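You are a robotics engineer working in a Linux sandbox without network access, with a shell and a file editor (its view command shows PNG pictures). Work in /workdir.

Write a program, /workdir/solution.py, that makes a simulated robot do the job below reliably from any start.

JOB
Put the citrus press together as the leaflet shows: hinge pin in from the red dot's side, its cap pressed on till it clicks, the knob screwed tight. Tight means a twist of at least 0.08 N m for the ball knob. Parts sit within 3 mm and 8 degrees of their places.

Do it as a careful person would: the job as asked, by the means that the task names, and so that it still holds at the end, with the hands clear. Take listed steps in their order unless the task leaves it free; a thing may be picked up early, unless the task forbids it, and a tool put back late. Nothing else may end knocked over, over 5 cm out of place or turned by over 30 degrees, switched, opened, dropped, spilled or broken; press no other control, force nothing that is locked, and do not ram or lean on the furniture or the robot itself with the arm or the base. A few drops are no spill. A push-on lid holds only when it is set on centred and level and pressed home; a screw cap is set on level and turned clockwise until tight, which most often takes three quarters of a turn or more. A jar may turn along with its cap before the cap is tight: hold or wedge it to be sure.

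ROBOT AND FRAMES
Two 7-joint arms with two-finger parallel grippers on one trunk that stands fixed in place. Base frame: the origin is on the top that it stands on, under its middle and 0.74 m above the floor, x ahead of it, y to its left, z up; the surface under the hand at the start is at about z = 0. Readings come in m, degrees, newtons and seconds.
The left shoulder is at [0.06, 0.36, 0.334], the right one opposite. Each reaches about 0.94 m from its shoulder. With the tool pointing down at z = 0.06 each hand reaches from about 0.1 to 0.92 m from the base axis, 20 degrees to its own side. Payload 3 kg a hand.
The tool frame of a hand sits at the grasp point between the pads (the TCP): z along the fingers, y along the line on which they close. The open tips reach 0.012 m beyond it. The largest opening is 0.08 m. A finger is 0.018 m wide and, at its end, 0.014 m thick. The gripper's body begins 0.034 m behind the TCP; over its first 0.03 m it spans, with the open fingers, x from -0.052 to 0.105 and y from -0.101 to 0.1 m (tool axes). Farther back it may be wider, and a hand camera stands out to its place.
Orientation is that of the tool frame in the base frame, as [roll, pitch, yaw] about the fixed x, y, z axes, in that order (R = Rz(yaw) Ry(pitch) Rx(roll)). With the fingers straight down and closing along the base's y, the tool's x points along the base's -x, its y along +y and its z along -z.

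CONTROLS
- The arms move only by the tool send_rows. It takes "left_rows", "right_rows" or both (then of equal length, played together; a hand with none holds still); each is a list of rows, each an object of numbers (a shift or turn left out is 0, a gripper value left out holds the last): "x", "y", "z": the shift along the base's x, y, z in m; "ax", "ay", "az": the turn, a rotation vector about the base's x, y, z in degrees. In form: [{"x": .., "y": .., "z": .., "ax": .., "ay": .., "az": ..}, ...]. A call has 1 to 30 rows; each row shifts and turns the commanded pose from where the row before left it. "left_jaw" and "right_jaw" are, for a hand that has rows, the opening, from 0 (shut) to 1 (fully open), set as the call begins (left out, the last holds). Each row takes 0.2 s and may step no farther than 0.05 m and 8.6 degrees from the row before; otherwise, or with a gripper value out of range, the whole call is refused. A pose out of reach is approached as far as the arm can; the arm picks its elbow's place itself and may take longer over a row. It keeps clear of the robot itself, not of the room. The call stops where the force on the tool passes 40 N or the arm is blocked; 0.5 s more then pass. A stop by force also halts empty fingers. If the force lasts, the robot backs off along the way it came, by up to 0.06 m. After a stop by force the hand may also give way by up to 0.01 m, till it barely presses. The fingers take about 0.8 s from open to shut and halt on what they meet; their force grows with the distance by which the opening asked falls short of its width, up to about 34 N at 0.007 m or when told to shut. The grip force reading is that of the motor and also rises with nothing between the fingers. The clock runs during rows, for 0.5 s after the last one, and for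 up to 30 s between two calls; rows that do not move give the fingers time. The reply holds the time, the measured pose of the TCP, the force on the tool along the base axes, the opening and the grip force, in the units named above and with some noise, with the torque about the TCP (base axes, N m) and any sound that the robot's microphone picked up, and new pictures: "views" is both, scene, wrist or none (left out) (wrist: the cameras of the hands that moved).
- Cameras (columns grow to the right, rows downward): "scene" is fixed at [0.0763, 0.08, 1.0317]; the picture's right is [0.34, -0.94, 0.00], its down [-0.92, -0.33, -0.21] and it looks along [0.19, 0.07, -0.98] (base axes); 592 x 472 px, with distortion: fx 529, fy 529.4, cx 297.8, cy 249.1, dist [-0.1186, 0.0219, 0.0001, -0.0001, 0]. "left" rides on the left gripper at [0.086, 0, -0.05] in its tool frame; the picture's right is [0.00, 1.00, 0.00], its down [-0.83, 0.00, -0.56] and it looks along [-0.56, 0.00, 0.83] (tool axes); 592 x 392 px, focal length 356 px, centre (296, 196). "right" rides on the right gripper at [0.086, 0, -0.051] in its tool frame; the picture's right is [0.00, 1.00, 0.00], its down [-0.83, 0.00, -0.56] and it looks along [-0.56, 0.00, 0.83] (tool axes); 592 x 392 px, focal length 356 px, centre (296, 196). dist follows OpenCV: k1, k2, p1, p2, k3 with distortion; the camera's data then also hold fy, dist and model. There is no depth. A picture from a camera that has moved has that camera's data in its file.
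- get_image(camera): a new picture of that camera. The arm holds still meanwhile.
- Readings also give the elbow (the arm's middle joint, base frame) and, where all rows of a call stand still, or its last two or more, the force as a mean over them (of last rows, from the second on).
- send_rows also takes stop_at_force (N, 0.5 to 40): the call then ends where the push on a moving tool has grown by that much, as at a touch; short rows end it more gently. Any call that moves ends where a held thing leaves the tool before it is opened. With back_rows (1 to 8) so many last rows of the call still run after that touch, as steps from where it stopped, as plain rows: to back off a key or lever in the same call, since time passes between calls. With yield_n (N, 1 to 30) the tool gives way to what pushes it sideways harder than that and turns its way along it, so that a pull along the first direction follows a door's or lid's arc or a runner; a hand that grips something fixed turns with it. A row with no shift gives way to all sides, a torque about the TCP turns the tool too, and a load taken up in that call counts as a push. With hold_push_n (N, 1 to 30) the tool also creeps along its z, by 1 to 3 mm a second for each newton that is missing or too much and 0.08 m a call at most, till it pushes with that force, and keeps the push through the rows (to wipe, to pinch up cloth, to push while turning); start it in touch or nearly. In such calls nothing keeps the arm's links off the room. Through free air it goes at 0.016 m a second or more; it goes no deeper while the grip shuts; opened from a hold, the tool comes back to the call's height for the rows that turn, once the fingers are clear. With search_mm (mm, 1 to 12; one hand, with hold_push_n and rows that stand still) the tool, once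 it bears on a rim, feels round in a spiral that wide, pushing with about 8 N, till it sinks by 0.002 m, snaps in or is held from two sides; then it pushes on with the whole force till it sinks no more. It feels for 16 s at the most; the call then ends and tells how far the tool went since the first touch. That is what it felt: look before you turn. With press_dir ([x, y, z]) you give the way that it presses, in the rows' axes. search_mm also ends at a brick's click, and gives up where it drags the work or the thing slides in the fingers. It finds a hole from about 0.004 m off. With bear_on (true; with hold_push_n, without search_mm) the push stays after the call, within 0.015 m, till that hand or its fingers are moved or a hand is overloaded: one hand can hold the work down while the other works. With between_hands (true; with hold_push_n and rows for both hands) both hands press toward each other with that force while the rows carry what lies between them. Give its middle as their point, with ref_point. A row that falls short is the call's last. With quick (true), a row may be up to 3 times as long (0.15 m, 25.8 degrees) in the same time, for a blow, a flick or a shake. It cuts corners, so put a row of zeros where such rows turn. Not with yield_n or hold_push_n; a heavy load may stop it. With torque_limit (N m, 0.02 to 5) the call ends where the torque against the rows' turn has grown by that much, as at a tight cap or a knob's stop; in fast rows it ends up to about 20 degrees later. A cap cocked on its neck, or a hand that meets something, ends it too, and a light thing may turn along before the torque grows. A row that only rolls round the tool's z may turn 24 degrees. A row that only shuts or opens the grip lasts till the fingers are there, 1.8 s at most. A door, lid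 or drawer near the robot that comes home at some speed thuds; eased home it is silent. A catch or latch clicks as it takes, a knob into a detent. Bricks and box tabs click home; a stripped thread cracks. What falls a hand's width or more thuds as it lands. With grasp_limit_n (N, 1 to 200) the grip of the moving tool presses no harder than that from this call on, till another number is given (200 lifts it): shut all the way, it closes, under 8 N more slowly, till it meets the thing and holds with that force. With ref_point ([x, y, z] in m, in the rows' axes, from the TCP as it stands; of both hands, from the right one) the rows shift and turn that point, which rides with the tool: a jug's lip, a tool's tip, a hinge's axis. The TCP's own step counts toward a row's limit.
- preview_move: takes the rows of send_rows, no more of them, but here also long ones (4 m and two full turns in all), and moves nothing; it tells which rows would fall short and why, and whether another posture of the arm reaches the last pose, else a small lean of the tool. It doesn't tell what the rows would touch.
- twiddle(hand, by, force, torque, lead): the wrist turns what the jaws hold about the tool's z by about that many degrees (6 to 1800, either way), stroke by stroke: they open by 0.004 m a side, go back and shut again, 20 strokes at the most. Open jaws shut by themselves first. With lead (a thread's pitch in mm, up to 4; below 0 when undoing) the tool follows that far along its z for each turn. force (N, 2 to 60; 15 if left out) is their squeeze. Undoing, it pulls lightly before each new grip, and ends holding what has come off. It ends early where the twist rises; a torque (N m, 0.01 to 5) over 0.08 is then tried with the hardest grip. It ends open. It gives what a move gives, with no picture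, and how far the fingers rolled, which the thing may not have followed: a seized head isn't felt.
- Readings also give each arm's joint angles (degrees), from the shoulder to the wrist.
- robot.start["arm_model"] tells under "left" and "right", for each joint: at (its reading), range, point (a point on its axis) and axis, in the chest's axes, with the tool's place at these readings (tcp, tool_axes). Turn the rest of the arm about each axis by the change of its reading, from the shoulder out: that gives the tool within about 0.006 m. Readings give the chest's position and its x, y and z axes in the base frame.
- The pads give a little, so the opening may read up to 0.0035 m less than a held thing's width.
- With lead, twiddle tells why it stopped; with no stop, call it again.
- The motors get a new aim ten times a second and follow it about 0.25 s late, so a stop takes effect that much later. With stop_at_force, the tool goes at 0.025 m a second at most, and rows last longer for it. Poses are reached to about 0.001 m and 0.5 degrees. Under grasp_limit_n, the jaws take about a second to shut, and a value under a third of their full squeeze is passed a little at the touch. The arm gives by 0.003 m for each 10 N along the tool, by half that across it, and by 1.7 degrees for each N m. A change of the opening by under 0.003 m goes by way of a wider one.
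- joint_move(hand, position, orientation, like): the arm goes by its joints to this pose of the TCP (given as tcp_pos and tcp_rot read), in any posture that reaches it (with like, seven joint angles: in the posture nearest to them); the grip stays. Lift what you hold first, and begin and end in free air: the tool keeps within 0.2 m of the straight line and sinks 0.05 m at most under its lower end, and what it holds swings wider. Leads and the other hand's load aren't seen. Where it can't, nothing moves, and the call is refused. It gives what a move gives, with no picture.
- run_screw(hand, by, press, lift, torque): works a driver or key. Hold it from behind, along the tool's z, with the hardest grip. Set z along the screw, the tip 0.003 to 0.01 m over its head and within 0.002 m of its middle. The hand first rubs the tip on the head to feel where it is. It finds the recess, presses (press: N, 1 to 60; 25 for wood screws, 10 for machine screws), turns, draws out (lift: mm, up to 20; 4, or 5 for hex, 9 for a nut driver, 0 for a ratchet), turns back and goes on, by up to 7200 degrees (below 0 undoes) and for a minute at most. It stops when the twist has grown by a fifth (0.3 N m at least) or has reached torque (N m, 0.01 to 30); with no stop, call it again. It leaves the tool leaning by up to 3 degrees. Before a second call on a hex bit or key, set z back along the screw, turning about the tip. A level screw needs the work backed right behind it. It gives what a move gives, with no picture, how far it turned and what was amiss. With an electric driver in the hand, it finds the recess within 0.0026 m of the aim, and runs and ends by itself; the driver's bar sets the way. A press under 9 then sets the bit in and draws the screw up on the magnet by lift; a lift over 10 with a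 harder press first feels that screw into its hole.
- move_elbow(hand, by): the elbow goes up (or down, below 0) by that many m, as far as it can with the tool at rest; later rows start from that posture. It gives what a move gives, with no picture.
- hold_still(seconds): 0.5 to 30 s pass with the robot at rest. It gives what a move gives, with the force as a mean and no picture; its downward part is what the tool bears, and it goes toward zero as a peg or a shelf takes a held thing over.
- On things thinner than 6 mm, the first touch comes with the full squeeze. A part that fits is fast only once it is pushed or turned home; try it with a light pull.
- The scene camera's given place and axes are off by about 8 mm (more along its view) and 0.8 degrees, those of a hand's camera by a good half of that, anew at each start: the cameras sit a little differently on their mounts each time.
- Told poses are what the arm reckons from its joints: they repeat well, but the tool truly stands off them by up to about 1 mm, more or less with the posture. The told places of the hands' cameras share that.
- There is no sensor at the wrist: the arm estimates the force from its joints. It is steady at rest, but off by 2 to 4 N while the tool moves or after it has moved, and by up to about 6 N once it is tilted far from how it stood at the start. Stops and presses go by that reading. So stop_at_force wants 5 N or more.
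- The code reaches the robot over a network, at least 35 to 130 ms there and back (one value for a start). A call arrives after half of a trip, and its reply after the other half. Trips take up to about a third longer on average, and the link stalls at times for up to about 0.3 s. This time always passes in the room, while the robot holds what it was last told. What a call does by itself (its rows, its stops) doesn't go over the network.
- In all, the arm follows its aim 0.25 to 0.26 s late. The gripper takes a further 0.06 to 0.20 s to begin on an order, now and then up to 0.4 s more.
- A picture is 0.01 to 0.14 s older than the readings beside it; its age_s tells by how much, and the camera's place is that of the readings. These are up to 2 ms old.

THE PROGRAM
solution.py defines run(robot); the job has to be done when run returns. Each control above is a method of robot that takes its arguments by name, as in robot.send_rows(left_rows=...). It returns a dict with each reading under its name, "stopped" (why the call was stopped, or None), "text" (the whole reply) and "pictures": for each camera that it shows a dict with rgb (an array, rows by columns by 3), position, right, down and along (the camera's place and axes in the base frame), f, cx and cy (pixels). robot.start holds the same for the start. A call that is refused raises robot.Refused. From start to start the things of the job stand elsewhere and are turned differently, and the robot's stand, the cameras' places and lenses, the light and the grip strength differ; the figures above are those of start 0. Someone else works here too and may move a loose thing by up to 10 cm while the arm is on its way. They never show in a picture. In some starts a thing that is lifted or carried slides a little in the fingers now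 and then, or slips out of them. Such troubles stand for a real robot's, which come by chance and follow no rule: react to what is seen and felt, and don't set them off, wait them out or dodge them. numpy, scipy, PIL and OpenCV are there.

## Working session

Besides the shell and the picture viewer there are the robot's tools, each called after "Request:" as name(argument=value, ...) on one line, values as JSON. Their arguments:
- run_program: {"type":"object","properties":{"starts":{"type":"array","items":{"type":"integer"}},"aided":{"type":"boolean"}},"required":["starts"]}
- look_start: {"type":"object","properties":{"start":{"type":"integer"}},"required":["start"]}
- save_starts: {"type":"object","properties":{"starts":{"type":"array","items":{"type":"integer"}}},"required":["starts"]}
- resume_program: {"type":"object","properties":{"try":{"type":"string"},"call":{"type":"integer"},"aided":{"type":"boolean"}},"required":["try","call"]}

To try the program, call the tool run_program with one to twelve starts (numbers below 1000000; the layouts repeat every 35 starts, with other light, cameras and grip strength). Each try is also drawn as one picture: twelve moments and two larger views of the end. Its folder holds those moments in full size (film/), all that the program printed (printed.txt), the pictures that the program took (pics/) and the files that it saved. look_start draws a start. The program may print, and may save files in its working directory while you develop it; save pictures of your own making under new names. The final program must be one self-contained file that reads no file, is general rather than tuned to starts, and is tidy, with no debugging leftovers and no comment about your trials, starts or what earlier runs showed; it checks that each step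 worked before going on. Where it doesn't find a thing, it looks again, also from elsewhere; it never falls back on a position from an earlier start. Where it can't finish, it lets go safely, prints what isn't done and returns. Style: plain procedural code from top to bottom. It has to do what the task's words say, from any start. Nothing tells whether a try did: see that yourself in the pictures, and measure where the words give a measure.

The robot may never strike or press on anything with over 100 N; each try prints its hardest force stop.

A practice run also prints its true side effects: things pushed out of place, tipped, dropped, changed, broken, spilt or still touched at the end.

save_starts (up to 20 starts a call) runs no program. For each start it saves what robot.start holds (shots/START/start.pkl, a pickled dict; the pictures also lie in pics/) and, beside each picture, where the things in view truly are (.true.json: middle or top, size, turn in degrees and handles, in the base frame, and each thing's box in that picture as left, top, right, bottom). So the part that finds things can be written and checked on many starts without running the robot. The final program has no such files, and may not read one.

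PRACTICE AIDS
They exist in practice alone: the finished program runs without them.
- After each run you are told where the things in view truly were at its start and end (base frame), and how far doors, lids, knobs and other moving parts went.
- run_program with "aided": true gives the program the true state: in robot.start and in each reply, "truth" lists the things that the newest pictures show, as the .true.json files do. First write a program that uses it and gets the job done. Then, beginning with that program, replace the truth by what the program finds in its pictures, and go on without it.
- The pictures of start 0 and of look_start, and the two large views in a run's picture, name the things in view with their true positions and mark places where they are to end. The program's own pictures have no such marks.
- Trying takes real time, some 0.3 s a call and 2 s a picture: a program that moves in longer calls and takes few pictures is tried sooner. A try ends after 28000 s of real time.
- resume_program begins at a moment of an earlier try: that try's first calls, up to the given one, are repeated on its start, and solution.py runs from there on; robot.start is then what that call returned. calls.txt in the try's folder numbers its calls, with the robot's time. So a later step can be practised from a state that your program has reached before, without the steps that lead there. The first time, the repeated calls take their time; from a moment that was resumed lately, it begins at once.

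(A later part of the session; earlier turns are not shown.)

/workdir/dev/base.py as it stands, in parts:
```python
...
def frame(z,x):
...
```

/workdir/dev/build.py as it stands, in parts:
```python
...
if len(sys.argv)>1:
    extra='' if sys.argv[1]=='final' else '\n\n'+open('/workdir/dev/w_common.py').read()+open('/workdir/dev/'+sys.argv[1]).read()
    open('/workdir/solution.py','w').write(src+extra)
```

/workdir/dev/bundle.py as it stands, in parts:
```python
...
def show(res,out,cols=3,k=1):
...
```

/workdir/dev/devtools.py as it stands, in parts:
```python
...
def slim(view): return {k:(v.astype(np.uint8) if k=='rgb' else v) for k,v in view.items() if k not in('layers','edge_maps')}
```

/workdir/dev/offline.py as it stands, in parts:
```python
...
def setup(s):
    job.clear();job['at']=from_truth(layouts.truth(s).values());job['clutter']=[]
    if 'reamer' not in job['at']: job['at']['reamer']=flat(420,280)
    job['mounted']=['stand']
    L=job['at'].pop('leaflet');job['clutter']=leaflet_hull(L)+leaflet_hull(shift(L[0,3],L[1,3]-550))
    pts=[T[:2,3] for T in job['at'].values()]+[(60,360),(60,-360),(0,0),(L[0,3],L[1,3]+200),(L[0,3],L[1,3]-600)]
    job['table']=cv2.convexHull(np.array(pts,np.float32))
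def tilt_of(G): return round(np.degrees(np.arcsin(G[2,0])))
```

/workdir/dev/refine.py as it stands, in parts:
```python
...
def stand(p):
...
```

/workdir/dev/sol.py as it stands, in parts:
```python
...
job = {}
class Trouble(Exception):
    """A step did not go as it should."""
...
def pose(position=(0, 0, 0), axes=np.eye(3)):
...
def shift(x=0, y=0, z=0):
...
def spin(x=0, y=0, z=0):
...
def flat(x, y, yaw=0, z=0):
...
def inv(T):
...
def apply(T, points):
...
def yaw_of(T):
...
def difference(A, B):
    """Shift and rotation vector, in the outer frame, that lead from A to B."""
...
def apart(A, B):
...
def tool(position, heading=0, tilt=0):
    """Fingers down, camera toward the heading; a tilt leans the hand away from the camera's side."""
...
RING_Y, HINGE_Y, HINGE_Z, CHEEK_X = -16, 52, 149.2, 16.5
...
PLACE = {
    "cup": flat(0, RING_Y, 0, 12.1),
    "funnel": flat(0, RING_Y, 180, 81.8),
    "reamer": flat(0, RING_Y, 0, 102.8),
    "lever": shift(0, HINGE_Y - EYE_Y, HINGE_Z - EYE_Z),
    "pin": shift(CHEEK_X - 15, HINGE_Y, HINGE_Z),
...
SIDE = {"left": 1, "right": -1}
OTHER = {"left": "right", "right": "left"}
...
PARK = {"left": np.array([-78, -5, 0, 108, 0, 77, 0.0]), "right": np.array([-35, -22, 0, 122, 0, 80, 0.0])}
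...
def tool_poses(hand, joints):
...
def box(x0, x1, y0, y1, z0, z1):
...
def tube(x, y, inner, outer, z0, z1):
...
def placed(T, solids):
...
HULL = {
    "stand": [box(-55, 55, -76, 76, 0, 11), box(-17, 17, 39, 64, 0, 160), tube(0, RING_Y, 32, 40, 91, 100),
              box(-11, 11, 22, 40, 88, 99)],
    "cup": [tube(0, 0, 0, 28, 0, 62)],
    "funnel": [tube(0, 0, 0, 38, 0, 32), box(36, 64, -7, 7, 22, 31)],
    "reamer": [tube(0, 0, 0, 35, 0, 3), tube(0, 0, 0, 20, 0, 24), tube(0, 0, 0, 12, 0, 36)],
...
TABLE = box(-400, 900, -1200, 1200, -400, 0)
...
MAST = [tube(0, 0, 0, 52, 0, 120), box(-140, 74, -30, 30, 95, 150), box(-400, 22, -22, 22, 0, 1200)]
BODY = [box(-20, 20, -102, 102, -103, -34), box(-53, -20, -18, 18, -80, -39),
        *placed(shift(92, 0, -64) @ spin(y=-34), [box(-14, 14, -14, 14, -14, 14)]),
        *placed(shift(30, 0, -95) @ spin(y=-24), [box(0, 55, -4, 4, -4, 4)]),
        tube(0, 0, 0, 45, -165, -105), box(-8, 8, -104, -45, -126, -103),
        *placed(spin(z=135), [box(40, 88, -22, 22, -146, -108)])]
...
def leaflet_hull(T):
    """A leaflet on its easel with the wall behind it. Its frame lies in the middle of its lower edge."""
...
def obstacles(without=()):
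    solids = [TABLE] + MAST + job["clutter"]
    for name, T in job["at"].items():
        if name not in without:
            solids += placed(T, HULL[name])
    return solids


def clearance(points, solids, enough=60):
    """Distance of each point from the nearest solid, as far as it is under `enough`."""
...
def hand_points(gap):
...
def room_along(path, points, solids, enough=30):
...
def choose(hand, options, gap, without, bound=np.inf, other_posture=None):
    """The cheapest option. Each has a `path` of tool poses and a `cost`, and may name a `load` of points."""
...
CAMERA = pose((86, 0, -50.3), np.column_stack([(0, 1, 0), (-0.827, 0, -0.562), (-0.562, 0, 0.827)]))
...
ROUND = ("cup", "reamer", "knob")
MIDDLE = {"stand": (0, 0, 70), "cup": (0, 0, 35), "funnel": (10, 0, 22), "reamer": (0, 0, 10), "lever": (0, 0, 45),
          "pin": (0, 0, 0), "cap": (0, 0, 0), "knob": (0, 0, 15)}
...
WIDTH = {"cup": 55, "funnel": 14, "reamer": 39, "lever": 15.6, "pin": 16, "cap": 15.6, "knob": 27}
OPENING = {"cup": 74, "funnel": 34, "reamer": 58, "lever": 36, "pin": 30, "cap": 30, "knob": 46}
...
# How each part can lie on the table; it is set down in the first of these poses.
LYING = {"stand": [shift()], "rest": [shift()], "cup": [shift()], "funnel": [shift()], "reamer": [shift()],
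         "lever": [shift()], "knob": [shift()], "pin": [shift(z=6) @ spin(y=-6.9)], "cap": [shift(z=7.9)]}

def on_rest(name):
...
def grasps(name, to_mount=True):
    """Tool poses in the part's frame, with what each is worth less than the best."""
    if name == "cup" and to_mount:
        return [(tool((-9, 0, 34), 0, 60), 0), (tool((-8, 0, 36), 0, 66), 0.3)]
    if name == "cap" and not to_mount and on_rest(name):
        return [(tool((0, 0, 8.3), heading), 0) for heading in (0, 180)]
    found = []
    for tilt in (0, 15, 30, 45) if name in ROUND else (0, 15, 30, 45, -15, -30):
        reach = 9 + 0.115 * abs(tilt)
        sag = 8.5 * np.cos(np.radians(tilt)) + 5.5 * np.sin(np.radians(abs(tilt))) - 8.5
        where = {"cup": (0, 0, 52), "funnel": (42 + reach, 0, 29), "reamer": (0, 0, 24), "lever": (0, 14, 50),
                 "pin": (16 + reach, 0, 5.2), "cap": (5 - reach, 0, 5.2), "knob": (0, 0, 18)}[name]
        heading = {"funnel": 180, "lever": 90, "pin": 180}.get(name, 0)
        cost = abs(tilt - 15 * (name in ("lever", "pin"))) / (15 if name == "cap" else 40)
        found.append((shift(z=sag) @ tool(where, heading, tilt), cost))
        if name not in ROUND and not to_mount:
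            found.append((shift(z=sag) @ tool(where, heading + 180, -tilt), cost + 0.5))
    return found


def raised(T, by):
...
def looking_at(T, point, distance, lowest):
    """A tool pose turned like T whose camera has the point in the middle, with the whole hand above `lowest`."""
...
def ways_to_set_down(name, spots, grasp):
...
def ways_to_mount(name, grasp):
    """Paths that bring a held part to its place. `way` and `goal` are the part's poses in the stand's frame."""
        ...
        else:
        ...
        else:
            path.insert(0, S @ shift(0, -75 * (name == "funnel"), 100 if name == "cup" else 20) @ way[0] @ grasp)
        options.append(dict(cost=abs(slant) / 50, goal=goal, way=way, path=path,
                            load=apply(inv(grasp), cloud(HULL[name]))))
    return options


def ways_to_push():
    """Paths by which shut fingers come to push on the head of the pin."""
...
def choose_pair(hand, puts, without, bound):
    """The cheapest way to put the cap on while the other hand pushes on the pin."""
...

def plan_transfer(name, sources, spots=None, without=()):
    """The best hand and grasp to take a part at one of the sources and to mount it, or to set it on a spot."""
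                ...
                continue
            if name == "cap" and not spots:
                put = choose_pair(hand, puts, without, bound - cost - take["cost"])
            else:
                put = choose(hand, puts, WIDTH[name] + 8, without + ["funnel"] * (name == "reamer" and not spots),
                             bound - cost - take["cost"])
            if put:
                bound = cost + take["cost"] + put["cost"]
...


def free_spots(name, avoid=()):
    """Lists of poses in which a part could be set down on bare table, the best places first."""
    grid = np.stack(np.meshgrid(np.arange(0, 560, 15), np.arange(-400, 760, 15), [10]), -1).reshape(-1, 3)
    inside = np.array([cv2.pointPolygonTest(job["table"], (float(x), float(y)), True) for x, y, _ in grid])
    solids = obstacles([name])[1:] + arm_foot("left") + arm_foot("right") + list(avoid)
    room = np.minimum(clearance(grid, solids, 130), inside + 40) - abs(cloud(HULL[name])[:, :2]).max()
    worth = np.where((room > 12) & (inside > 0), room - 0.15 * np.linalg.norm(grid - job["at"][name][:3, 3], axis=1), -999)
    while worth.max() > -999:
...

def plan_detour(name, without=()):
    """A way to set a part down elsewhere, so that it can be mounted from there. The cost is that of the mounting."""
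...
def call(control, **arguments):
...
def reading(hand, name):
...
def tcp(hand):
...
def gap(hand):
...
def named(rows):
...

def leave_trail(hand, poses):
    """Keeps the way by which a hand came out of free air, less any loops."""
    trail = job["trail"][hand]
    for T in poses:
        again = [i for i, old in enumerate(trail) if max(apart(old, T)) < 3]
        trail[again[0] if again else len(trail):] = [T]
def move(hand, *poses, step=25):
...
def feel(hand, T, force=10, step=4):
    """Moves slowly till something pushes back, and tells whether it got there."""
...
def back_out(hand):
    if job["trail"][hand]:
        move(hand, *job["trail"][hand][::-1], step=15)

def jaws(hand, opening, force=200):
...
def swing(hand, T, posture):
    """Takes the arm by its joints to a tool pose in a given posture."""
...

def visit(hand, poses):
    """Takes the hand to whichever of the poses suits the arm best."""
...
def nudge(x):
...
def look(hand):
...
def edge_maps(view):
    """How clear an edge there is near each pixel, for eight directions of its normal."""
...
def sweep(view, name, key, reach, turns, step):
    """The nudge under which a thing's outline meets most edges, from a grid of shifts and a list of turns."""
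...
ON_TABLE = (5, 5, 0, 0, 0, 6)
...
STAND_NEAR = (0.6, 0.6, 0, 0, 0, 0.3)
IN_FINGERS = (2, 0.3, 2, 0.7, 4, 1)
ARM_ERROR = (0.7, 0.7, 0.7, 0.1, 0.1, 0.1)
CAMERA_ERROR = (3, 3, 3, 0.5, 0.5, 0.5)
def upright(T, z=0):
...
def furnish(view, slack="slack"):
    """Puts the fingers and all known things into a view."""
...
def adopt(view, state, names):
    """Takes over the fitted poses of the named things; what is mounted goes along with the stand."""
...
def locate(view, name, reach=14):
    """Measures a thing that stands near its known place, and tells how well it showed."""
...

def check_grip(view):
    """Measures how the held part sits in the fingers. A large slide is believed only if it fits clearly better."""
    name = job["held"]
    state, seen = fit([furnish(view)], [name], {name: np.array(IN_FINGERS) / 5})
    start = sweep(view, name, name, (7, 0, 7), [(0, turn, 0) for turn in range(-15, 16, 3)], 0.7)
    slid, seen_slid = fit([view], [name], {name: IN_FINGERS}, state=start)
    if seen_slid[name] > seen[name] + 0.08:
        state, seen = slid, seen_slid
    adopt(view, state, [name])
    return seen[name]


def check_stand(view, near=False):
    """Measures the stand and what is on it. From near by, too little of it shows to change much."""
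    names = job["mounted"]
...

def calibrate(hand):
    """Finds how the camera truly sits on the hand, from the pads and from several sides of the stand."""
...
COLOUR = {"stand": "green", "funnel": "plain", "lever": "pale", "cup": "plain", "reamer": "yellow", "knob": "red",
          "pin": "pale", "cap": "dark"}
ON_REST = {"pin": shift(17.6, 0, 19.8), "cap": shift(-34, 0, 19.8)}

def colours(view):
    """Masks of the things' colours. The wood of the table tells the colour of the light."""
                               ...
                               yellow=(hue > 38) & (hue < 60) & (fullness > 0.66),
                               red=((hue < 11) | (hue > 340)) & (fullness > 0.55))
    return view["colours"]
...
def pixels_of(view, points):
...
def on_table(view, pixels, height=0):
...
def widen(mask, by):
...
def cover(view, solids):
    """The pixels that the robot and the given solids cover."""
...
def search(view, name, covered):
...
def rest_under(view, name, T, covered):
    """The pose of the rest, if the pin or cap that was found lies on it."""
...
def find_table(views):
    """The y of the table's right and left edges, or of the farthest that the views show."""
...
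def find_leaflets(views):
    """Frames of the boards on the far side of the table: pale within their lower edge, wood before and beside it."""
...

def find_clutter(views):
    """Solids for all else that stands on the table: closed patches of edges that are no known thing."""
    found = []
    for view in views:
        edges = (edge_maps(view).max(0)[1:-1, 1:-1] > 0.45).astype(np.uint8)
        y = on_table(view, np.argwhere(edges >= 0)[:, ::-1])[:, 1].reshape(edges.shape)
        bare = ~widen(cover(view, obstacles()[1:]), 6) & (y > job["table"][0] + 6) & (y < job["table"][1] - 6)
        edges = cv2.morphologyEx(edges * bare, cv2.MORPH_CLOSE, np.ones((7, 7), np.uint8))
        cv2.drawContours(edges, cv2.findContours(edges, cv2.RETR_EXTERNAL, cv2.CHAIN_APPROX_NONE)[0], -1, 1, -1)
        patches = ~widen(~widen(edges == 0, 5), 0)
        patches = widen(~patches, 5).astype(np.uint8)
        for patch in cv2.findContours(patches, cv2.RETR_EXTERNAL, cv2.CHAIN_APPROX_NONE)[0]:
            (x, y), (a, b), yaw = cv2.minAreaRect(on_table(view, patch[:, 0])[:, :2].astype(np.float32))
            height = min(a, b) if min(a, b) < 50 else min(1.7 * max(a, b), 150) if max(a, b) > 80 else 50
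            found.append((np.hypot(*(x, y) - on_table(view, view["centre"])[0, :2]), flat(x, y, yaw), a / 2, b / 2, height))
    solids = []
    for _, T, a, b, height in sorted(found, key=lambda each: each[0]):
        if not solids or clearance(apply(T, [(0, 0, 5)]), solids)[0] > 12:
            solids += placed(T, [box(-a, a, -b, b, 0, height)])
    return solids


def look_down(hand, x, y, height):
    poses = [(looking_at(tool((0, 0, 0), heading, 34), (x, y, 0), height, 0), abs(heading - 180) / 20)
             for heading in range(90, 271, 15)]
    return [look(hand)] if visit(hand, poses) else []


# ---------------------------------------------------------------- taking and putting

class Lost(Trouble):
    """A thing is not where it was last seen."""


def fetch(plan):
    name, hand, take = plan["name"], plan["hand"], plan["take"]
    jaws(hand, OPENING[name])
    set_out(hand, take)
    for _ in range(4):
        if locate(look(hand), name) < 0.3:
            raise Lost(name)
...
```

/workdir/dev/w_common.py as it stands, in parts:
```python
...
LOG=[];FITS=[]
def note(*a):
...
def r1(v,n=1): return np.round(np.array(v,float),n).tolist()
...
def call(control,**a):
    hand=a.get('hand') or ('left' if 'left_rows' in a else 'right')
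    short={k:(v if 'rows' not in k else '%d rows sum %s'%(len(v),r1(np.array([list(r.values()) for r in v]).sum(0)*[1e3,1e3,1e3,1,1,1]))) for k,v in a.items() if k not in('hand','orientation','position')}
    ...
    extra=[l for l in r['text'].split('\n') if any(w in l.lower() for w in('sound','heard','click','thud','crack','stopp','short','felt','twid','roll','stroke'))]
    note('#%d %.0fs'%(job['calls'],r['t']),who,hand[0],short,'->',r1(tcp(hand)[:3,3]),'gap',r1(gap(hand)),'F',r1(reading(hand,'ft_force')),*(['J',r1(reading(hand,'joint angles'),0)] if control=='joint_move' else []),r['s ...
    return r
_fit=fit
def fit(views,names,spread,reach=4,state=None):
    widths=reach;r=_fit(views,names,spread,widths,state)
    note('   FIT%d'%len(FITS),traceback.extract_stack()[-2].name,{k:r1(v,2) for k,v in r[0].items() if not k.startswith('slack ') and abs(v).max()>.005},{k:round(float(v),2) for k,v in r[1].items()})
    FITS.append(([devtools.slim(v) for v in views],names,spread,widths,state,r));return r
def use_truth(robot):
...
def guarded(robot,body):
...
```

```bash
cd /workdir/dev; python3 - <<'E'
p='src/i_find.py';s=open(p).read()
a=s.index('def find_clutter');
s=s[:a]+'''def find_clutter(views):
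    """Solids for all else that stands on the table: closed patches of edges that are no known thing."""
    found = []
    for view in views:
        marks = (edge_maps(view).max(0)[1:-1, 1:-1] > 0.45) | colours(view)["brown"]
        y = on_table(view, np.argwhere(marks | True)[:, ::-1])[:, 1].reshape(marks.shape)
        marks &= ~widen(cover(view, obstacles()[1:]), 6) & (y > job["table"][0] + 6) & (y < job["table"][1] - 6)
        patches = (~widen(~widen(marks, 3), 3)).astype(np.uint8)
        cv2.drawContours(patches, cv2.findContours(patches, cv2.RETR_EXTERNAL, cv2.CHAIN_APPROX_NONE)[0], -1, 1, -1)
        patches = widen(~widen(patches == 0, 6), 6).astype(np.uint8)
        for patch in cv2.findContours(patches, cv2.RETR_EXTERNAL, cv2.CHAIN_APPROX_NONE)[0]:
            (x, y), sides, yaw = cv2.minAreaRect(on_table(view, patch[:, 0])[:, :2].astype(np.float32))
            (a, b), height = np.array(sides) / 2, min(sides) if min(sides) < 58 else 130
            if min(sides) > 19:
                found.append((np.linalg.norm(patch.mean((0, 1)) - view["centre"]),
                              placed(flat(x, y, yaw), [box(-a, a, -b, b, 0, height)])[0]))
    solids = []
    for _, solid in sorted(found, key=lambda each: each[0]):
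        if clearance(solid[0][None, :3, 3] * [1, 1, 0], solids)[0] > 12:
            solids.append(solid)
    return solids


def look_down(x, y):
    """A picture straight down on a place, by whichever hand gets there."""
    poses = [(looking_at(tool((0, 0, 0), heading, 34), (x, y, 0), 500, 0), abs(heading - 180) / 20)
             for heading in range(90, 271, 15)]
    hands = sorted(SIDE, key=lambda hand: 300 * parked(hand) - SIDE[hand] * y)
    for hand in [job["holder"]] if job["holder"] else hands:
        if visit(hand, poses):
            return [look(hand)]
    return []


def recognise(view, name, known):
    """The likeness and pose of a thing in a view, at its last place if it still fits there."""
    covered = cover(view, job["boards"] + [s for other in known for s in placed(job["at"][other], HULL[other])])
    last, score = job["at"].get(name), 0
    if last is not None:
        if (abs(pixels_of(view, last[:3, 3]) - view["centre"]) > view["centre"]).any():
            return 0, last
        score, T = polish(view, name, last, covered)
        length, angle = apart(T, last)
        if length < 4 and (angle < 4 or name in ROUND + ("cap",)):
            score, T = score + 0.06, last
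        if score > SURE:
            return score, T
    found_score, found = search(view, name, covered)
    if found_score <= score:
        return score, last if last is None else T
    if name in ON_REST:
        rest = rest_under(view, name, found, covered)
        found = found if rest is None else rest @ ON_REST[name]
    return found_score, found


def put_at(name, T):
    """Notes a new place. What is mounted goes along with the stand, and the rest with what lies on it."""
    if name == "stand" and "stand" in job["at"]:
        for part in job["mounted"][1:]:
            job["at"][part] = T @ inv(job["at"]["stand"]) @ job["at"][part]
    job["at"][name] = T
    if on_rest(name):
        job["at"]["rest"] = upright(T) @ shift(-ON_REST[name][0, 3])
    job["clutter"] = [solid for solid in job["clutter"] if clearance(T[None, :3, 3], [solid])[0] > 0]


def survey(names, views=()):
    """Finds things: in the given views, from above where they seem to be, and then from all other lookouts."""
    missing, been = list(names), []
    hints = {name: job["at"][name][:2, 3] for name in names if name in job["at"]}
    hints.update(job.pop("fallen", {}))
    while True:
        for name in list(missing) if views else ():
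            known = [other for other in job["at"] if other not in missing + ["rest"] + job["mounted"][1:]]
            score, T, view = max([(*recognise(view, name, known), view) for view in views], key=lambda each: each[0])
            if score > SURE or score > FAIR and np.linalg.norm(pixels_of(view, T[:3, 3]) - view["centre"]) < 130:
                put_at(name, T)
                missing.remove(name)
            elif score > FAIR - 0.15:
                hints[name] = T[:2, 3]
            elif name in job["at"] and name != "stand" and score:
                del job["at"][name]
        if not missing:
            return
        spots = [(np.clip(hints[name][0] + 40, 150, 440), hints[name][1]) for name in missing if name in hints]
        spots = [spot for spot in spots + LOOKOUTS + MORE_LOOKOUTS
                 if all(np.hypot(*np.subtract(spot, old)) > 50 for old in been)]
        if not spots:
            raise Trouble("the %s cannot be found" % " and the ".join(missing))
        been.append(spots[0])
        views = look_down(*spots[0])


def explore():
    """Maps the table, finds all things and learns how the cameras sit."""
    job.update(at={}, boards=[], clutter=[box(100, 800, -900, 900, 0, 280)])
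    views = [view for spot in LOOKOUTS for view in look_down(*spot)]
    for calibrated in (False, True):
        job["table"] = find_table(views)
        job["boards"] = [solid for T in find_leaflets(views) for solid in leaflet_hull(T)]
        if calibrated:
            job["clutter"] = []
            survey(list(COLOUR), views)
        else:
            survey(["stand"], views)
            job["clutter"] = [box(100, 800, -900, 900, 0, 135)]
            for hand in sorted(SIDE, key=parked):
                calibrate(hand)
    job["clutter"] = find_clutter(views)
    return True
'''
s=s.replace('''ON_REST = {''','''LOOKOUTS = [(220, -60), (380, -170), (380, 200), (220, 230), (310, 560)]
MORE_LOOKOUTS = [(140, 130), (150, 620), (440, 480), (440, 20), (150, -200), (330, -420)]
# Likenesses that are enough from anywhere, and from right above.
SURE, FAIR = 0.68, 0.57
ON_REST = {''')
s=s.replace('''red=((hue < 11) | (hue > 340)) & (fullness > 0.55))''','''red=((hue < 11) | (hue > 340)) & (fullness > 0.55), brown=(hue < 26) & (value < 0.4))''')
open(p,'w').write(s)

p='src/d_plan.py';s=open(p).read()
s=s.replace('solids = [TABLE] + MAST + job["clutter"]','solids = [TABLE] + MAST + job["boards"] + job["clutter"]')
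open(p,'w').write(s)

p='src/f_move.py';s=open(p).read()
a=s.index('def visit')
s=s[:a]+'''def parked(hand):
    return abs(reading(hand, "joint angles") - PARK[hand]).max() < 7


def park(hand):
    if not parked(hand):
        back_out(hand)
        swing(hand, tool_poses(hand, PARK[hand])[0], PARK[hand])


def set_out(hand, way):
    park(OTHER[hand])
    swing(hand, way["path"][0], way["joints"])


def visit(hand, poses):
    """Takes the hand to whichever of the poses suits the arm best, and tells whether there was one."""
    way = choose(hand, [dict(cost=cost, path=[T]) for T, cost in poses], 80, [job["held"]])
    if way:
        set_out(hand, way)
    return way is not None
'''
s=s.replace('''    if job["trail"][hand]:
        move(hand, *job["trail"][hand][::-1], step=15)''','''    trail = job["trail"][hand]
    if trail and max(apart(trail[0], tcp(hand))) > 3:
        move(hand, *trail[::-1], step=15)''')
open(p,'w').write(s)

p='src/h_see.py';s=open(p).read()
a=s.index('def check_grip');b=s.index('def check_stand')
s=s[:a]+'''def check_grip(view):
    """Measures how the held part sits in the fingers. A large slide is believed only if it fits clearly better."""
    name = job["held"]
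    state, seen = fit([furnish(view)], [name], {name: IN_FINGERS})
    swept = sweep(view, name, name, (8, 0, 8), [(0, turn, 0) for turn in range(-24, 25, 3)], 0.7)
    for start, reach in ((state, 7), (swept, 3)):
        slid, seen_slid = fit([view], [name], {name: SLIDE}, reach, start)
        if seen_slid[name] > seen[name] + 0.07:
            state, seen = slid, seen_slid
    adopt(view, state, [name])
    return seen[name]


'''+s[b:]
s=s.replace('IN_FINGERS = (2, 0.3, 2, 0.7, 4, 1)','IN_FINGERS = (0.4, 0.06, 0.4, 0.15, 0.8, 0.2)\nSLIDE = (5, 0.2, 5, 0.5, 15, 0.7)')
a=s.index('def calibrate')
s=s[:a]+'''def look_at_stand(hand, side):
    middle = apply(job["at"]["stand"], MIDDLE["stand"])
    poses = [(looking_at(tool((0, 0, 0), side + turn, tilt), middle, 250, 200), abs(turn) / 30 + abs(tilt - 15) / 30)
             for turn in (-40, -20, 0, 20, 40) for tilt in (-15, 0, 15, 30, 45)]
    return [look(hand)] if visit(hand, poses) else []


def calibrate(hand):
    """Finds how the camera truly sits on the hand, from the pads and from several sides of the stand."""
    views = [view for side in (90, 180, 270) for view in look_at_stand(hand, side)]
    if not views:
        return
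    state, spread = {}, {"lens": CAMERA_ERROR, "stand": ON_TABLE}
    for i, view in enumerate(views):
        furnish(view, "slack %d" % i)
        spread["slack %d" % i] = ARM_ERROR
    state, seen = fit(views, ["stand", "pad"], spread, 14)
    if seen["stand"] < 0.45:
        raise Trouble("the stand is not where it was")
    job["eye"][hand] = nudge(state["lens"]) @ job["eye"][hand]
    job["at"]["stand"] = job["at"]["stand"] @ nudge(state["stand"])
'''
open(p,'w').write(s)

p='src/e_grasps.py';s=open(p).read()
s=s.replace('''    grid = np.stack(np.meshgrid(np.arange(0, 560, 15), np.arange(-400, 760, 15), [10]), -1).reshape(-1, 3)
    inside = np.array([cv2.pointPolygonTest(job["table"], (float(x), float(y)), True) for x, y, _ in grid])
''','''    grid = np.stack(np.meshgrid(np.arange(75, 500, 15), np.arange(-360, 740, 15), [10]), -1).reshape(-1, 3)
    inside = np.minimum(grid[:, 1] - job["table"][0], job["table"][1] - grid[:, 1])
''').replace('''inside + 40) - abs''','''inside - 20) - abs''').replace('np.where((room > 12) & (inside > 0), room','np.where(room > 12, room')
s=s.replace('''"lever": [shift()], "knob"''','''"lever": [shift()], "knob"''').replace('"stand": [shift()], "rest": [shift()], ','"stand": [shift()], ')
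s=s.replace('''    found = []
    for tilt in (0, 15, 30, 45) if name in ROUND''','''    if name == "knob" and to_mount:
        return [(tool((0, 0, 18)), 0)]
    found = []
    for tilt in (0, 15, 30, 45) if name in ROUND''')
s=s.replace('''        options.append(dict(cost=abs(slant) / 50, goal''','''        if name == "knob":
            path += [path[-1] @ spin(z=-angle) for angle in (30, 60, 90)]
        options.append(dict(cost=abs(slant) / 50, goal''')
s=s.replace('''def plan_transfer(name, sources, spots=None, without=()):''','''def choose_put(hand, name, puts, mounts, without, bound=np.inf):
    if name == "cap" and mounts:
        return choose_pair(hand, puts, without, bound)
    return choose(hand, puts, WIDTH[name] + 8, without + ["funnel"] * (name == "reamer" and mounts), bound)


def plan_transfer(name, sources, spots=None, without=()):''')
s=s.replace('''            if name == "cap" and not spots:
                put = choose_pair(hand, puts, without, bound - cost - take["cost"])
            else:
                put = choose(hand, puts, WIDTH[name] + 8, without + ["funnel"] * (name == "reamer" and not spots),
                             bound - cost - take["cost"])
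''','''            put = choose_put(hand, name, puts, not spots, without, bound - cost - take["cost"])
''')
s=s.rstrip('\n')+'''


def plan_clearing(name):
    """A way to move a loose part off that keeps the hand from mounting this one."""
    others = [other for other in PLACE if other != name and other not in job["mounted"]]
    others.sort(key=lambda other: min(apart(job["at"][other], job["at"][end])[0] for end in (name, "stand")))
    for count in range(1, len(others) + 1):
        for blockers in [[others[count - 1]], others[:count]][:count]:
            plan = plan_transfer(name, [job["at"][name]], None, blockers) or plan_detour(name, blockers)
            if plan:
                needed = [solid for T in plan["take"]["path"] + plan["put"]["path"] for solid in placed(T, BODY)]
                needed += placed(job["at"]["stand"], [tube(0, 0, 0, 170, 0, 50)])
                for spots in free_spots(blockers[-1], needed):
                    clearing = plan_transfer(blockers[-1], [job["at"][blockers[-1]]], spots)
                    if clearing:
                        return clearing
    return None


def plan_next(name):
    """The next transfer on the way to mounting a part."""
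    direct = None if name == "cap" and on_rest(name) else plan_transfer(name, [job["at"][name]])
    if direct and (direct["cost"] < 9 or name in job["set down"]):
        return direct
    detour = plan_detour(name)
    if direct and (not detour or detour["cost"] > direct["cost"] - 3):
        return direct
    plan = detour or plan_clearing(name)
    if not plan:
        raise Trouble("the hands find no room to mount the %s" % name)
    return plan


def plan_put(name, mounts):
    """A new way for a part that is in the fingers already: to its place if it can, or else to a free spot."""
    hand, grasp = job["holder"], inv(job["in_hand"])
    put = choose_put(hand, name, ways_to_mount(name, grasp), True, [name]) if mounts else None
    if put:
        return dict(name=name, hand=hand, put=put, mounts=True)
    for spots in free_spots(name):
        put = choose_put(hand, name, ways_to_set_down(name, spots, grasp), False, [name])
        if put:
            return dict(name=name, hand=hand, put=put, mounts=False)
    raise Trouble("there is no place to put the %s" % name)
'''
open(p,'w').write(s)
E
cat > src/j_steps.py <<'E'

# ---------------------------------------------------------------- taking and putting

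def holds(hand, name):
    return abs(gap(hand) + 1 - WIDTH[name]) < 4


def fetch(plan):
    name, hand, take = plan["name"], plan["hand"], plan["take"]
    set_out(hand, take)
    jaws(hand, OPENING[name])
    for _ in range(4):
        if locate(look(hand), name) < 0.35:
            raise Trouble("the %s is not where it was" % name)
        G = job["at"][name] @ take["turn"] @ plan["grasp"]
        if apart(tcp(hand), raised(G, 55))[0] < 3:
            break
        move(hand, raised(G, 55))
    move(hand, raised(G, 25))
    if not feel(hand, G):
        raise Trouble("the fingers met something over the %s" % name)
    job["in_hand"] = inv(tcp(hand)) @ job["at"][name] @ take["turn"]
    job["in_hand"][1, 3] = 0
    jaws(hand, 0)
    if not holds(hand, name):
        jaws(hand, OPENING[name])
        raise Trouble("the fingers missed the %s" % name)
    job.update(held=name, holder=hand)
    move(hand, raised(G, 10), step=5)
    move(hand, raised(G, 55))
    job["trail"][hand] = []
    look_at_load(hand)


def look_at_load(hand):
    view = look(hand)
    if not holds(hand, job["held"]) or check_grip(view) < 0.25:
        raise Trouble("the %s does not sit in the fingers as it should" % job["held"])
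    return view


def let_go(hand, T):
    """Opens the fingers with the part at a pose."""
    name = job["held"]
    jaws(hand, WIDTH[name] + 12)
    job["at"][name] = T
    job.update(held=None, holder=None)


def set_down(hand, put):
    name = job["held"]
    look_at_load(hand)
    G = put["goal"] @ inv(job["in_hand"])
    move(hand, raised(G, 55), raised(G, 20))
    move(hand, G, step=4)
    let_go(hand, put["goal"])
    job["set down"].append(name)


def aim(step):
    """The tool pose that brings the held part to a pose in the stand's frame."""
    return job["at"]["stand"] @ step @ inv(job["in_hand"])


def sight(hand, near=True):
    if check_stand(look_at_load(hand), near)["stand"] < 0.35 and not near:
        raise Trouble("the stand is not where it was")


def require_room(steps):
    """The way was planned for a stand and a grip that may have shifted since."""
    name = job["held"]
    solids = obstacles([name] + ["funnel"] * (name == "reamer") + ["pin"] * (name == "cap"))
    if room_along([aim(step) for step in steps], hand_points(WIDTH[name]), solids) <= 0:
        raise Trouble("the hand has no room to mount the %s" % name)


def require_at(goal, within):
    name = job["held"]
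    length = apart(tcp(job["holder"]), aim(goal))[0]
    if length > within:
        raise Trouble("the %s stopped %.0f mm from its place" % (name, length))


def slide_in_cup(hand, way, goal):
    move(hand, aim(way[1]))
    sight(hand)
    require_room(way[1:])
    feel(hand, aim(way[2]))
    require_at(way[2], 4)
    sight(hand)
    move(hand, aim(way[3]), step=2)
    require_at(goal, 3)


def lower_in(hand, way, goal):
    move(hand, aim(way[1]))
    for _ in range(3):
        sight(hand)
        if apart(tcp(hand), aim(way[1]))[0] < 1.2:
            break
        move(hand, aim(way[1]), step=2)
    require_room([way[1], goal])
    if job["held"] == "knob":
        goal = way[2]
    feel(hand, aim(shift(z=0.7) @ goal), step=3)
    require_at(goal, 4)


def push_pin_in(hand, way, goal):
    move(hand, aim(shift(50) @ goal))
    sight(hand)
    move(hand, aim(shift(45) @ goal), step=2)
    sight(hand)
    require_room([shift(45) @ goal, goal])
    start = job["at"]["stand"]
    for out in (43, 37, 30, 20, 8, 0.5):
        move(hand, aim(shift(out) @ goal), step=2)
        check_stand(look(hand), True)
        if (inv(start) @ job["at"]["stand"])[0, 3] < -2.5:
            raise Trouble("the pin pushes the stand along")
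    require_at(goal, 3)


def press_together(hand, seat, touch):
    """One hand keeps the cap at the cheek while the other pushes the pin into it. Tells whether the pin went in."""
    other, axis, went_in = OTHER[hand], job["at"]["stand"][:3, 0], False
    at_rest = reading(hand, "ft_force")
    for _ in range(20):
        short, out = (seat - tcp(hand))[:3, 3] @ axis, (tcp(other) - touch)[:3, 3] @ axis
        load = (at_rest - reading(hand, "ft_force")) @ axis
        went_in |= out < 4.5 and load < 8
        if "snap" in job["heard"] or out < 2 and load > 14 or load > 22 or job["read"]["stopped"]:
            break
        shift_both({hand: axis * np.clip(short + (0.6 if out < 1.5 else -0.4), -1, 1.3),
                    other: -axis * np.clip(out + 0.6, 0.3, 1.2)})
    shift_both({each: (tcp(each) - job["sent"][each])[:3, 3] @ axis * axis for each in SIDE})
    return went_in or "snap" in job["heard"]


def press_cap_on(hand, way, goal):
    other = OTHER[hand]
    move(hand, aim(shift(-16) @ goal))
    sight(hand)
    require_room([shift(-16) @ goal, goal])
    push = choose(other, ways_to_push(), 0, ["cap", "pin"], np.inf, reading(hand, "joint angles"))
    if not push:
        raise Trouble("the %s hand cannot get at the pin" % other)
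    jaws(other, 0)
    swing(other, push["path"][0], push["joints"])
    move(other, push["path"][1])
    planned = job["at"]["stand"]
    move(hand, aim(shift(-12) @ goal), step=2)
    sight(hand)
    move(hand, aim(shift(-1) @ goal), step=2)
    touch = job["at"]["stand"] @ inv(planned) @ push["path"][2]
    move(other, shift(*8 * planned[:3, 0]) @ touch, step=3)
    job["heard"] = ""
    went_in = press_together(hand, aim(goal), touch)
    back_out(other)
    if not went_in:
        raise Trouble("the pin did not go into the cap")


def squeeze_cap_home():
    """Shuts the fingers over the pin's head and the cap, which is home once the two span no more than they should."""
    middle = shift(-1.3, HINGE_Y, HINGE_Z + 3)
    options = []
    for heading, tilt in [(heading, tilt) for heading in (90, 270) for tilt in range(-30, 46, 15)]:
        G = job["at"]["stand"] @ middle @ tool((0, 0, 0), heading, tilt)
        options.append(dict(cost=abs(tilt) / 40, path=[looking_at(G, G[:3, 3], 150, 180), raised(G, 45), G]))
    ways = list(filter(None, [choose(hand, options, 76, []) for hand in SIDE]))
    if not ways:
        raise Trouble("no hand has room to squeeze the cap")
    way = min(ways, key=lambda way: way["cost"] + 2 * parked(way["hand"]))
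    hand, grip = way["hand"], inv(job["at"]["stand"]) @ way["path"][2]
    set_out(hand, way)
    jaws(hand, 76)
    if check_stand(look(hand))["stand"] < 0.35:
        raise Trouble("the stand is not where it was")
    move(hand, raised(job["at"]["stand"] @ grip, 45), raised(job["at"]["stand"] @ grip, 20))
    feel(hand, job["at"]["stand"] @ grip)
    jaws(hand, 0)
    call("hold_still", seconds=1)
    span = gap(hand)
    jaws(hand, 76)
    back_out(hand)
    return 57 < span < 60


def screw_knob(hand):
    """Turns the knob on its stud till the twist has risen to twice what counts as tight."""
    for _ in range(4):
        call("twiddle", hand=hand, by=1080, force=15, torque=0.16, lead=1.0)
        job["sent"][hand] = tcp(hand)
        if "torque" in str(job["read"]["stopped"]):
            break
    tight = "torque" in str(job["read"]["stopped"])
    job["trail"][hand] = [raised(tcp(hand), 55)]
    return tight


def shows_in_place(hand, name):
    """Looks from where the hand is, then from other sides, till the part shows where it belongs."""
    for side in (None, 180, 90, 270, 0):
        for view in [look(hand)] if side is None else look_at_stand(hand, side):
            if check_stand(view)[name] > 0.4:
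                step, turn = difference(PLACE[name], inv(job["at"]["stand"]) @ job["at"][name])
                if np.linalg.norm(step) < 3 and np.linalg.norm(turn) < 6:
                    return True
    return False


def mount(hand, put):
    name, way, goal = job["held"], put["way"], put["goal"]
    sight(hand, near=False)
    require_room([*way, goal])
    move(hand, aim(way[0]))
    sight(hand, near=name in ("pin", "cap"))
    {"cup": slide_in_cup, "pin": push_pin_in, "cap": press_cap_on}.get(name, lower_in)(hand, way, goal)
    let_go(hand, job["at"]["stand"] @ PLACE[name])
    job["mounted"].append(name)
    if name == "knob" and not screw_knob(hand):
        job["undone"].append("tightening the knob")
    back_out(hand)
    if name == "cap":
        job["at"]["pin"] = job["at"]["stand"] @ PLACE["pin"]
        job["latched"] = "snap" in job["heard"] and "pop" not in job["heard"]
    if not shows_in_place(hand, name):
        job["mounted"].remove(name)
        raise Trouble("the %s did not stay in its place" % name)
E
cat > src/z_run.py <<'E'

# ---------------------------------------------------------------- the job

def regain_free_air():
    """Takes the hands back the way they came, and notes if the held part has fallen."""
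    name, hand = job["held"], job["holder"]
    if name and not holds(hand, name):
        job["fallen"] = {name: tcp(hand)[:2, 3]}
        job.update(held=None, holder=None)
        del job["at"][name]
        jaws(hand, OPENING[name])
    for hand in sorted(SIDE, key=lambda hand: hand == job["holder"]):
        back_out(hand)


def advance(name):
    """Makes one transfer toward mounting a part, and tells whether it is mounted."""
    if name not in job["mounted"]:
        if job["held"]:
            job["setbacks"] += 1
            survey(["stand"])
            plan = plan_put(job["held"], job["held"] == name and job["mounts"] and job["setbacks"] < 3)
        else:
            survey([thing for thing in COLOUR if thing not in job["mounted"][1:]])
            plan = plan_next(name)
            job.update(mounts=plan["mounts"], setbacks=0)
            fetch(plan)
        set_out(plan["hand"], plan["put"])
        (mount if plan["mounts"] else set_down)(plan["hand"], plan["put"])
    if name == "cap" and name in job["mounted"] and not job["latched"]:
        return squeeze_cap_home()
    return name in job["mounted"]


def persist(step, *arguments):
    """Repeats a step till it tells that it is done."""
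    for _ in range(10):
        try:
            regain_free_air()
            if step(*arguments):
                return
        except Trouble as trouble:
            print("Trying again, since %s." % trouble)
    raise Trouble("a step failed too often")


def withdraw():
    if job["held"]:
        plan = plan_put(job["held"], False)
        set_out(plan["hand"], plan["put"])
        set_down(plan["hand"], plan["put"])
        return False
    for hand in SIDE:
        park(hand)
    return True


def run(robot):
    job.clear()
    job.update({"set down": []}, robot=robot, read=robot.start, heard="", at={}, boards=[], clutter=[], held=None,
               holder=None, mounted=["stand"], undone=[], eye={hand: inv(CAMERA) for hand in SIDE})
    job["sent"] = {hand: tcp(hand) for hand in SIDE}
    job["trail"] = {hand: [raised(tcp(hand), max(0, 360 - tcp(hand)[2, 3]))] for hand in SIDE}
    for steps in ([(explore,)] + [(advance, name) for name in PLACE], [(withdraw,)]):
        try:
            for step in steps:
                persist(*step)
        except Trouble as trouble:
            print("Giving up, since %s." % trouble)
    undone = ["mounting the " + name for name in PLACE if name not in job["mounted"]] + job["undone"]
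    print("Not done: %s." % ", ".join(undone) if undone else "The citrus press is put together.")
E
python3 - <<'E'
p='/workdir/dev/src/f_move.py';s=open(p).read()
s=s.replace('''def leave_trail(''','''def shift_both(steps):
    """Shifts the aims of both hands at once. Under load the hands fall short of them."""
    call("send_rows", **{hand + "_rows": named(np.tile([*step / 2, 0, 0, 0], (2, 1))) for hand, step in steps.items()})
    for hand, step in steps.items():
        job["sent"][hand] = tcp(hand) if job["read"]["stopped"] else shift(*step) @ job["sent"][hand]


def leave_trail(''')
open(p,'w').write(s)
E
cat > w_full.py <<'E'
_run=run
def _wrap(fname,show):
    f=globals()[fname]
    def g(*a,**k):
        t0=time.process_time();r=f(*a,**k);txt=show(a,r)
        if txt: note('  >>',fname,txt,'cpu %.0f'%(time.process_time()-t0))
        return r
    globals()[fname]=g
def _pt(p): return p and '%s %s mounts=%s cost=%s tilt=%s'%(p['name'],p['hand'],p['mounts'],r1(p.get('cost',0)),offline.tilt_of(p['grasp']) if 'grasp' in p else '-')
def _xy(T): return T is not None and r1([*T[:3,3],yaw_of(T)],0)
_wrap('plan_next',lambda a,r:_pt(r));_wrap('plan_put',lambda a,r:_pt(r))
_wrap('recognise',lambda a,r:r[0] and '%s %.2f %s'%(a[1],r[0],_xy(r[1])))
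_wrap('find_table',lambda a,r:str(r1(r,0)));_wrap('find_leaflets',lambda a,r:str([_xy(T) for T in r]))
_wrap('find_clutter',lambda a,r:str([(round(T[0,3]),round(T[1,3]),*r1(2*h,0)) for T,h,_ in r]))
_wrap('shows_in_place',lambda a,r:'%s %s %s'%(a[1],r,r1(difference(PLACE[a[1]],inv(job['at']['stand'])@job['at'][a[1]]))))
_wrap('press_together',lambda a,r:'%s %s'%(r,job['heard']));_wrap('squeeze_cap_home',lambda a,r:str(r))
_polish=polish
def polish(*a):
    global fit
    f,fit=fit,_fit
    try: return _polish(*a)
    finally: fit=f
VIEWS=[]
_look_down=look_down
def look_down(*a):
    r=_look_down(*a);VIEWS.extend((job['calls'],devtools.slim(v)) for v in r);return r
_advance=advance
def advance(name):
    pickle.dump({k:v for k,v in job.items() if k not in('robot','read')},open('cp_%d.pkl'%job['calls'],'wb'));note('== advance',name,'checkpoint',job['calls'])
    open('log.txt','w').write('\n'.join(LOG)+'\n')
    return _advance(name)
_print=print
def print(*a):
    note('PRINT',*a);_print('#%d'%job.get('calls',0),*a)
def run(robot):
    guarded(robot,_run);pickle.dump(VIEWS,open('views.pkl','wb'))
E
python3 - <<'E'
p='/workdir/dev/offline.py';s=open(p).read()
s=s.replace("job['clutter']=leaflet_hull(L)+leaflet_hull(shift(L[0,3],L[1,3]-550))","job['boards']=leaflet_hull(L)+leaflet_hull(shift(L[0,3],L[1,3]-550));job['set down']=[]")
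a=s.index("    pts=[");b=s.index("def tilt_of")
s=s[:a]+"    job['table']=(-400,max(440,max(T[1,3] for T in job['at'].values())+50))\n"+s[b:]
open(p,'w').write(s)
p='/workdir/dev/w_common.py';s=open(p).read()
s=s.replace("hand=a.get('hand') or ('left' if 'left_rows' in a else 'right')","hand=a.get('hand') or ('left' if 'left_rows' in a else 'right');both='left_rows' in a and 'right_rows' in a")
s=s.replace("r['stopped'] or '',*extra)","*(['R',r1(tcp('right')[:3,3]),r1(reading('right','ft_force'))] if both else []),r['stopped'] or '',*extra)")
s=s.replace("FITS.append(([devtools.slim(v) for v in views],","FITS.append(([slim(v) for v in views],")
s=s.replace("_fit=fit\n","def slim(v):\n    if 'rgb8' not in v: v['rgb8']=v['rgb'].astype(np.uint8)\n    return dict({k:x for k,x in v.items() if k not in('layers','edge_maps','colours','rgb8')},rgb=v['rgb8'])\ndevtools.slim=slim\n_fit=fit\n")
open(p,'w').write(s)
E
python3 build.py w_full.py; python3 -m pyflakes sol.py 2>&1 | head; python3 -c "import ast;ast.parse(open('/workdir/solution.py').read())"; df -h /workdir | tail -1; du -sh /workdir/runs
```

```text
python3.13: No module named pyflakes
/dev/vda        252G  2.1G   80G   3% /
574M	/workdir/runs
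```

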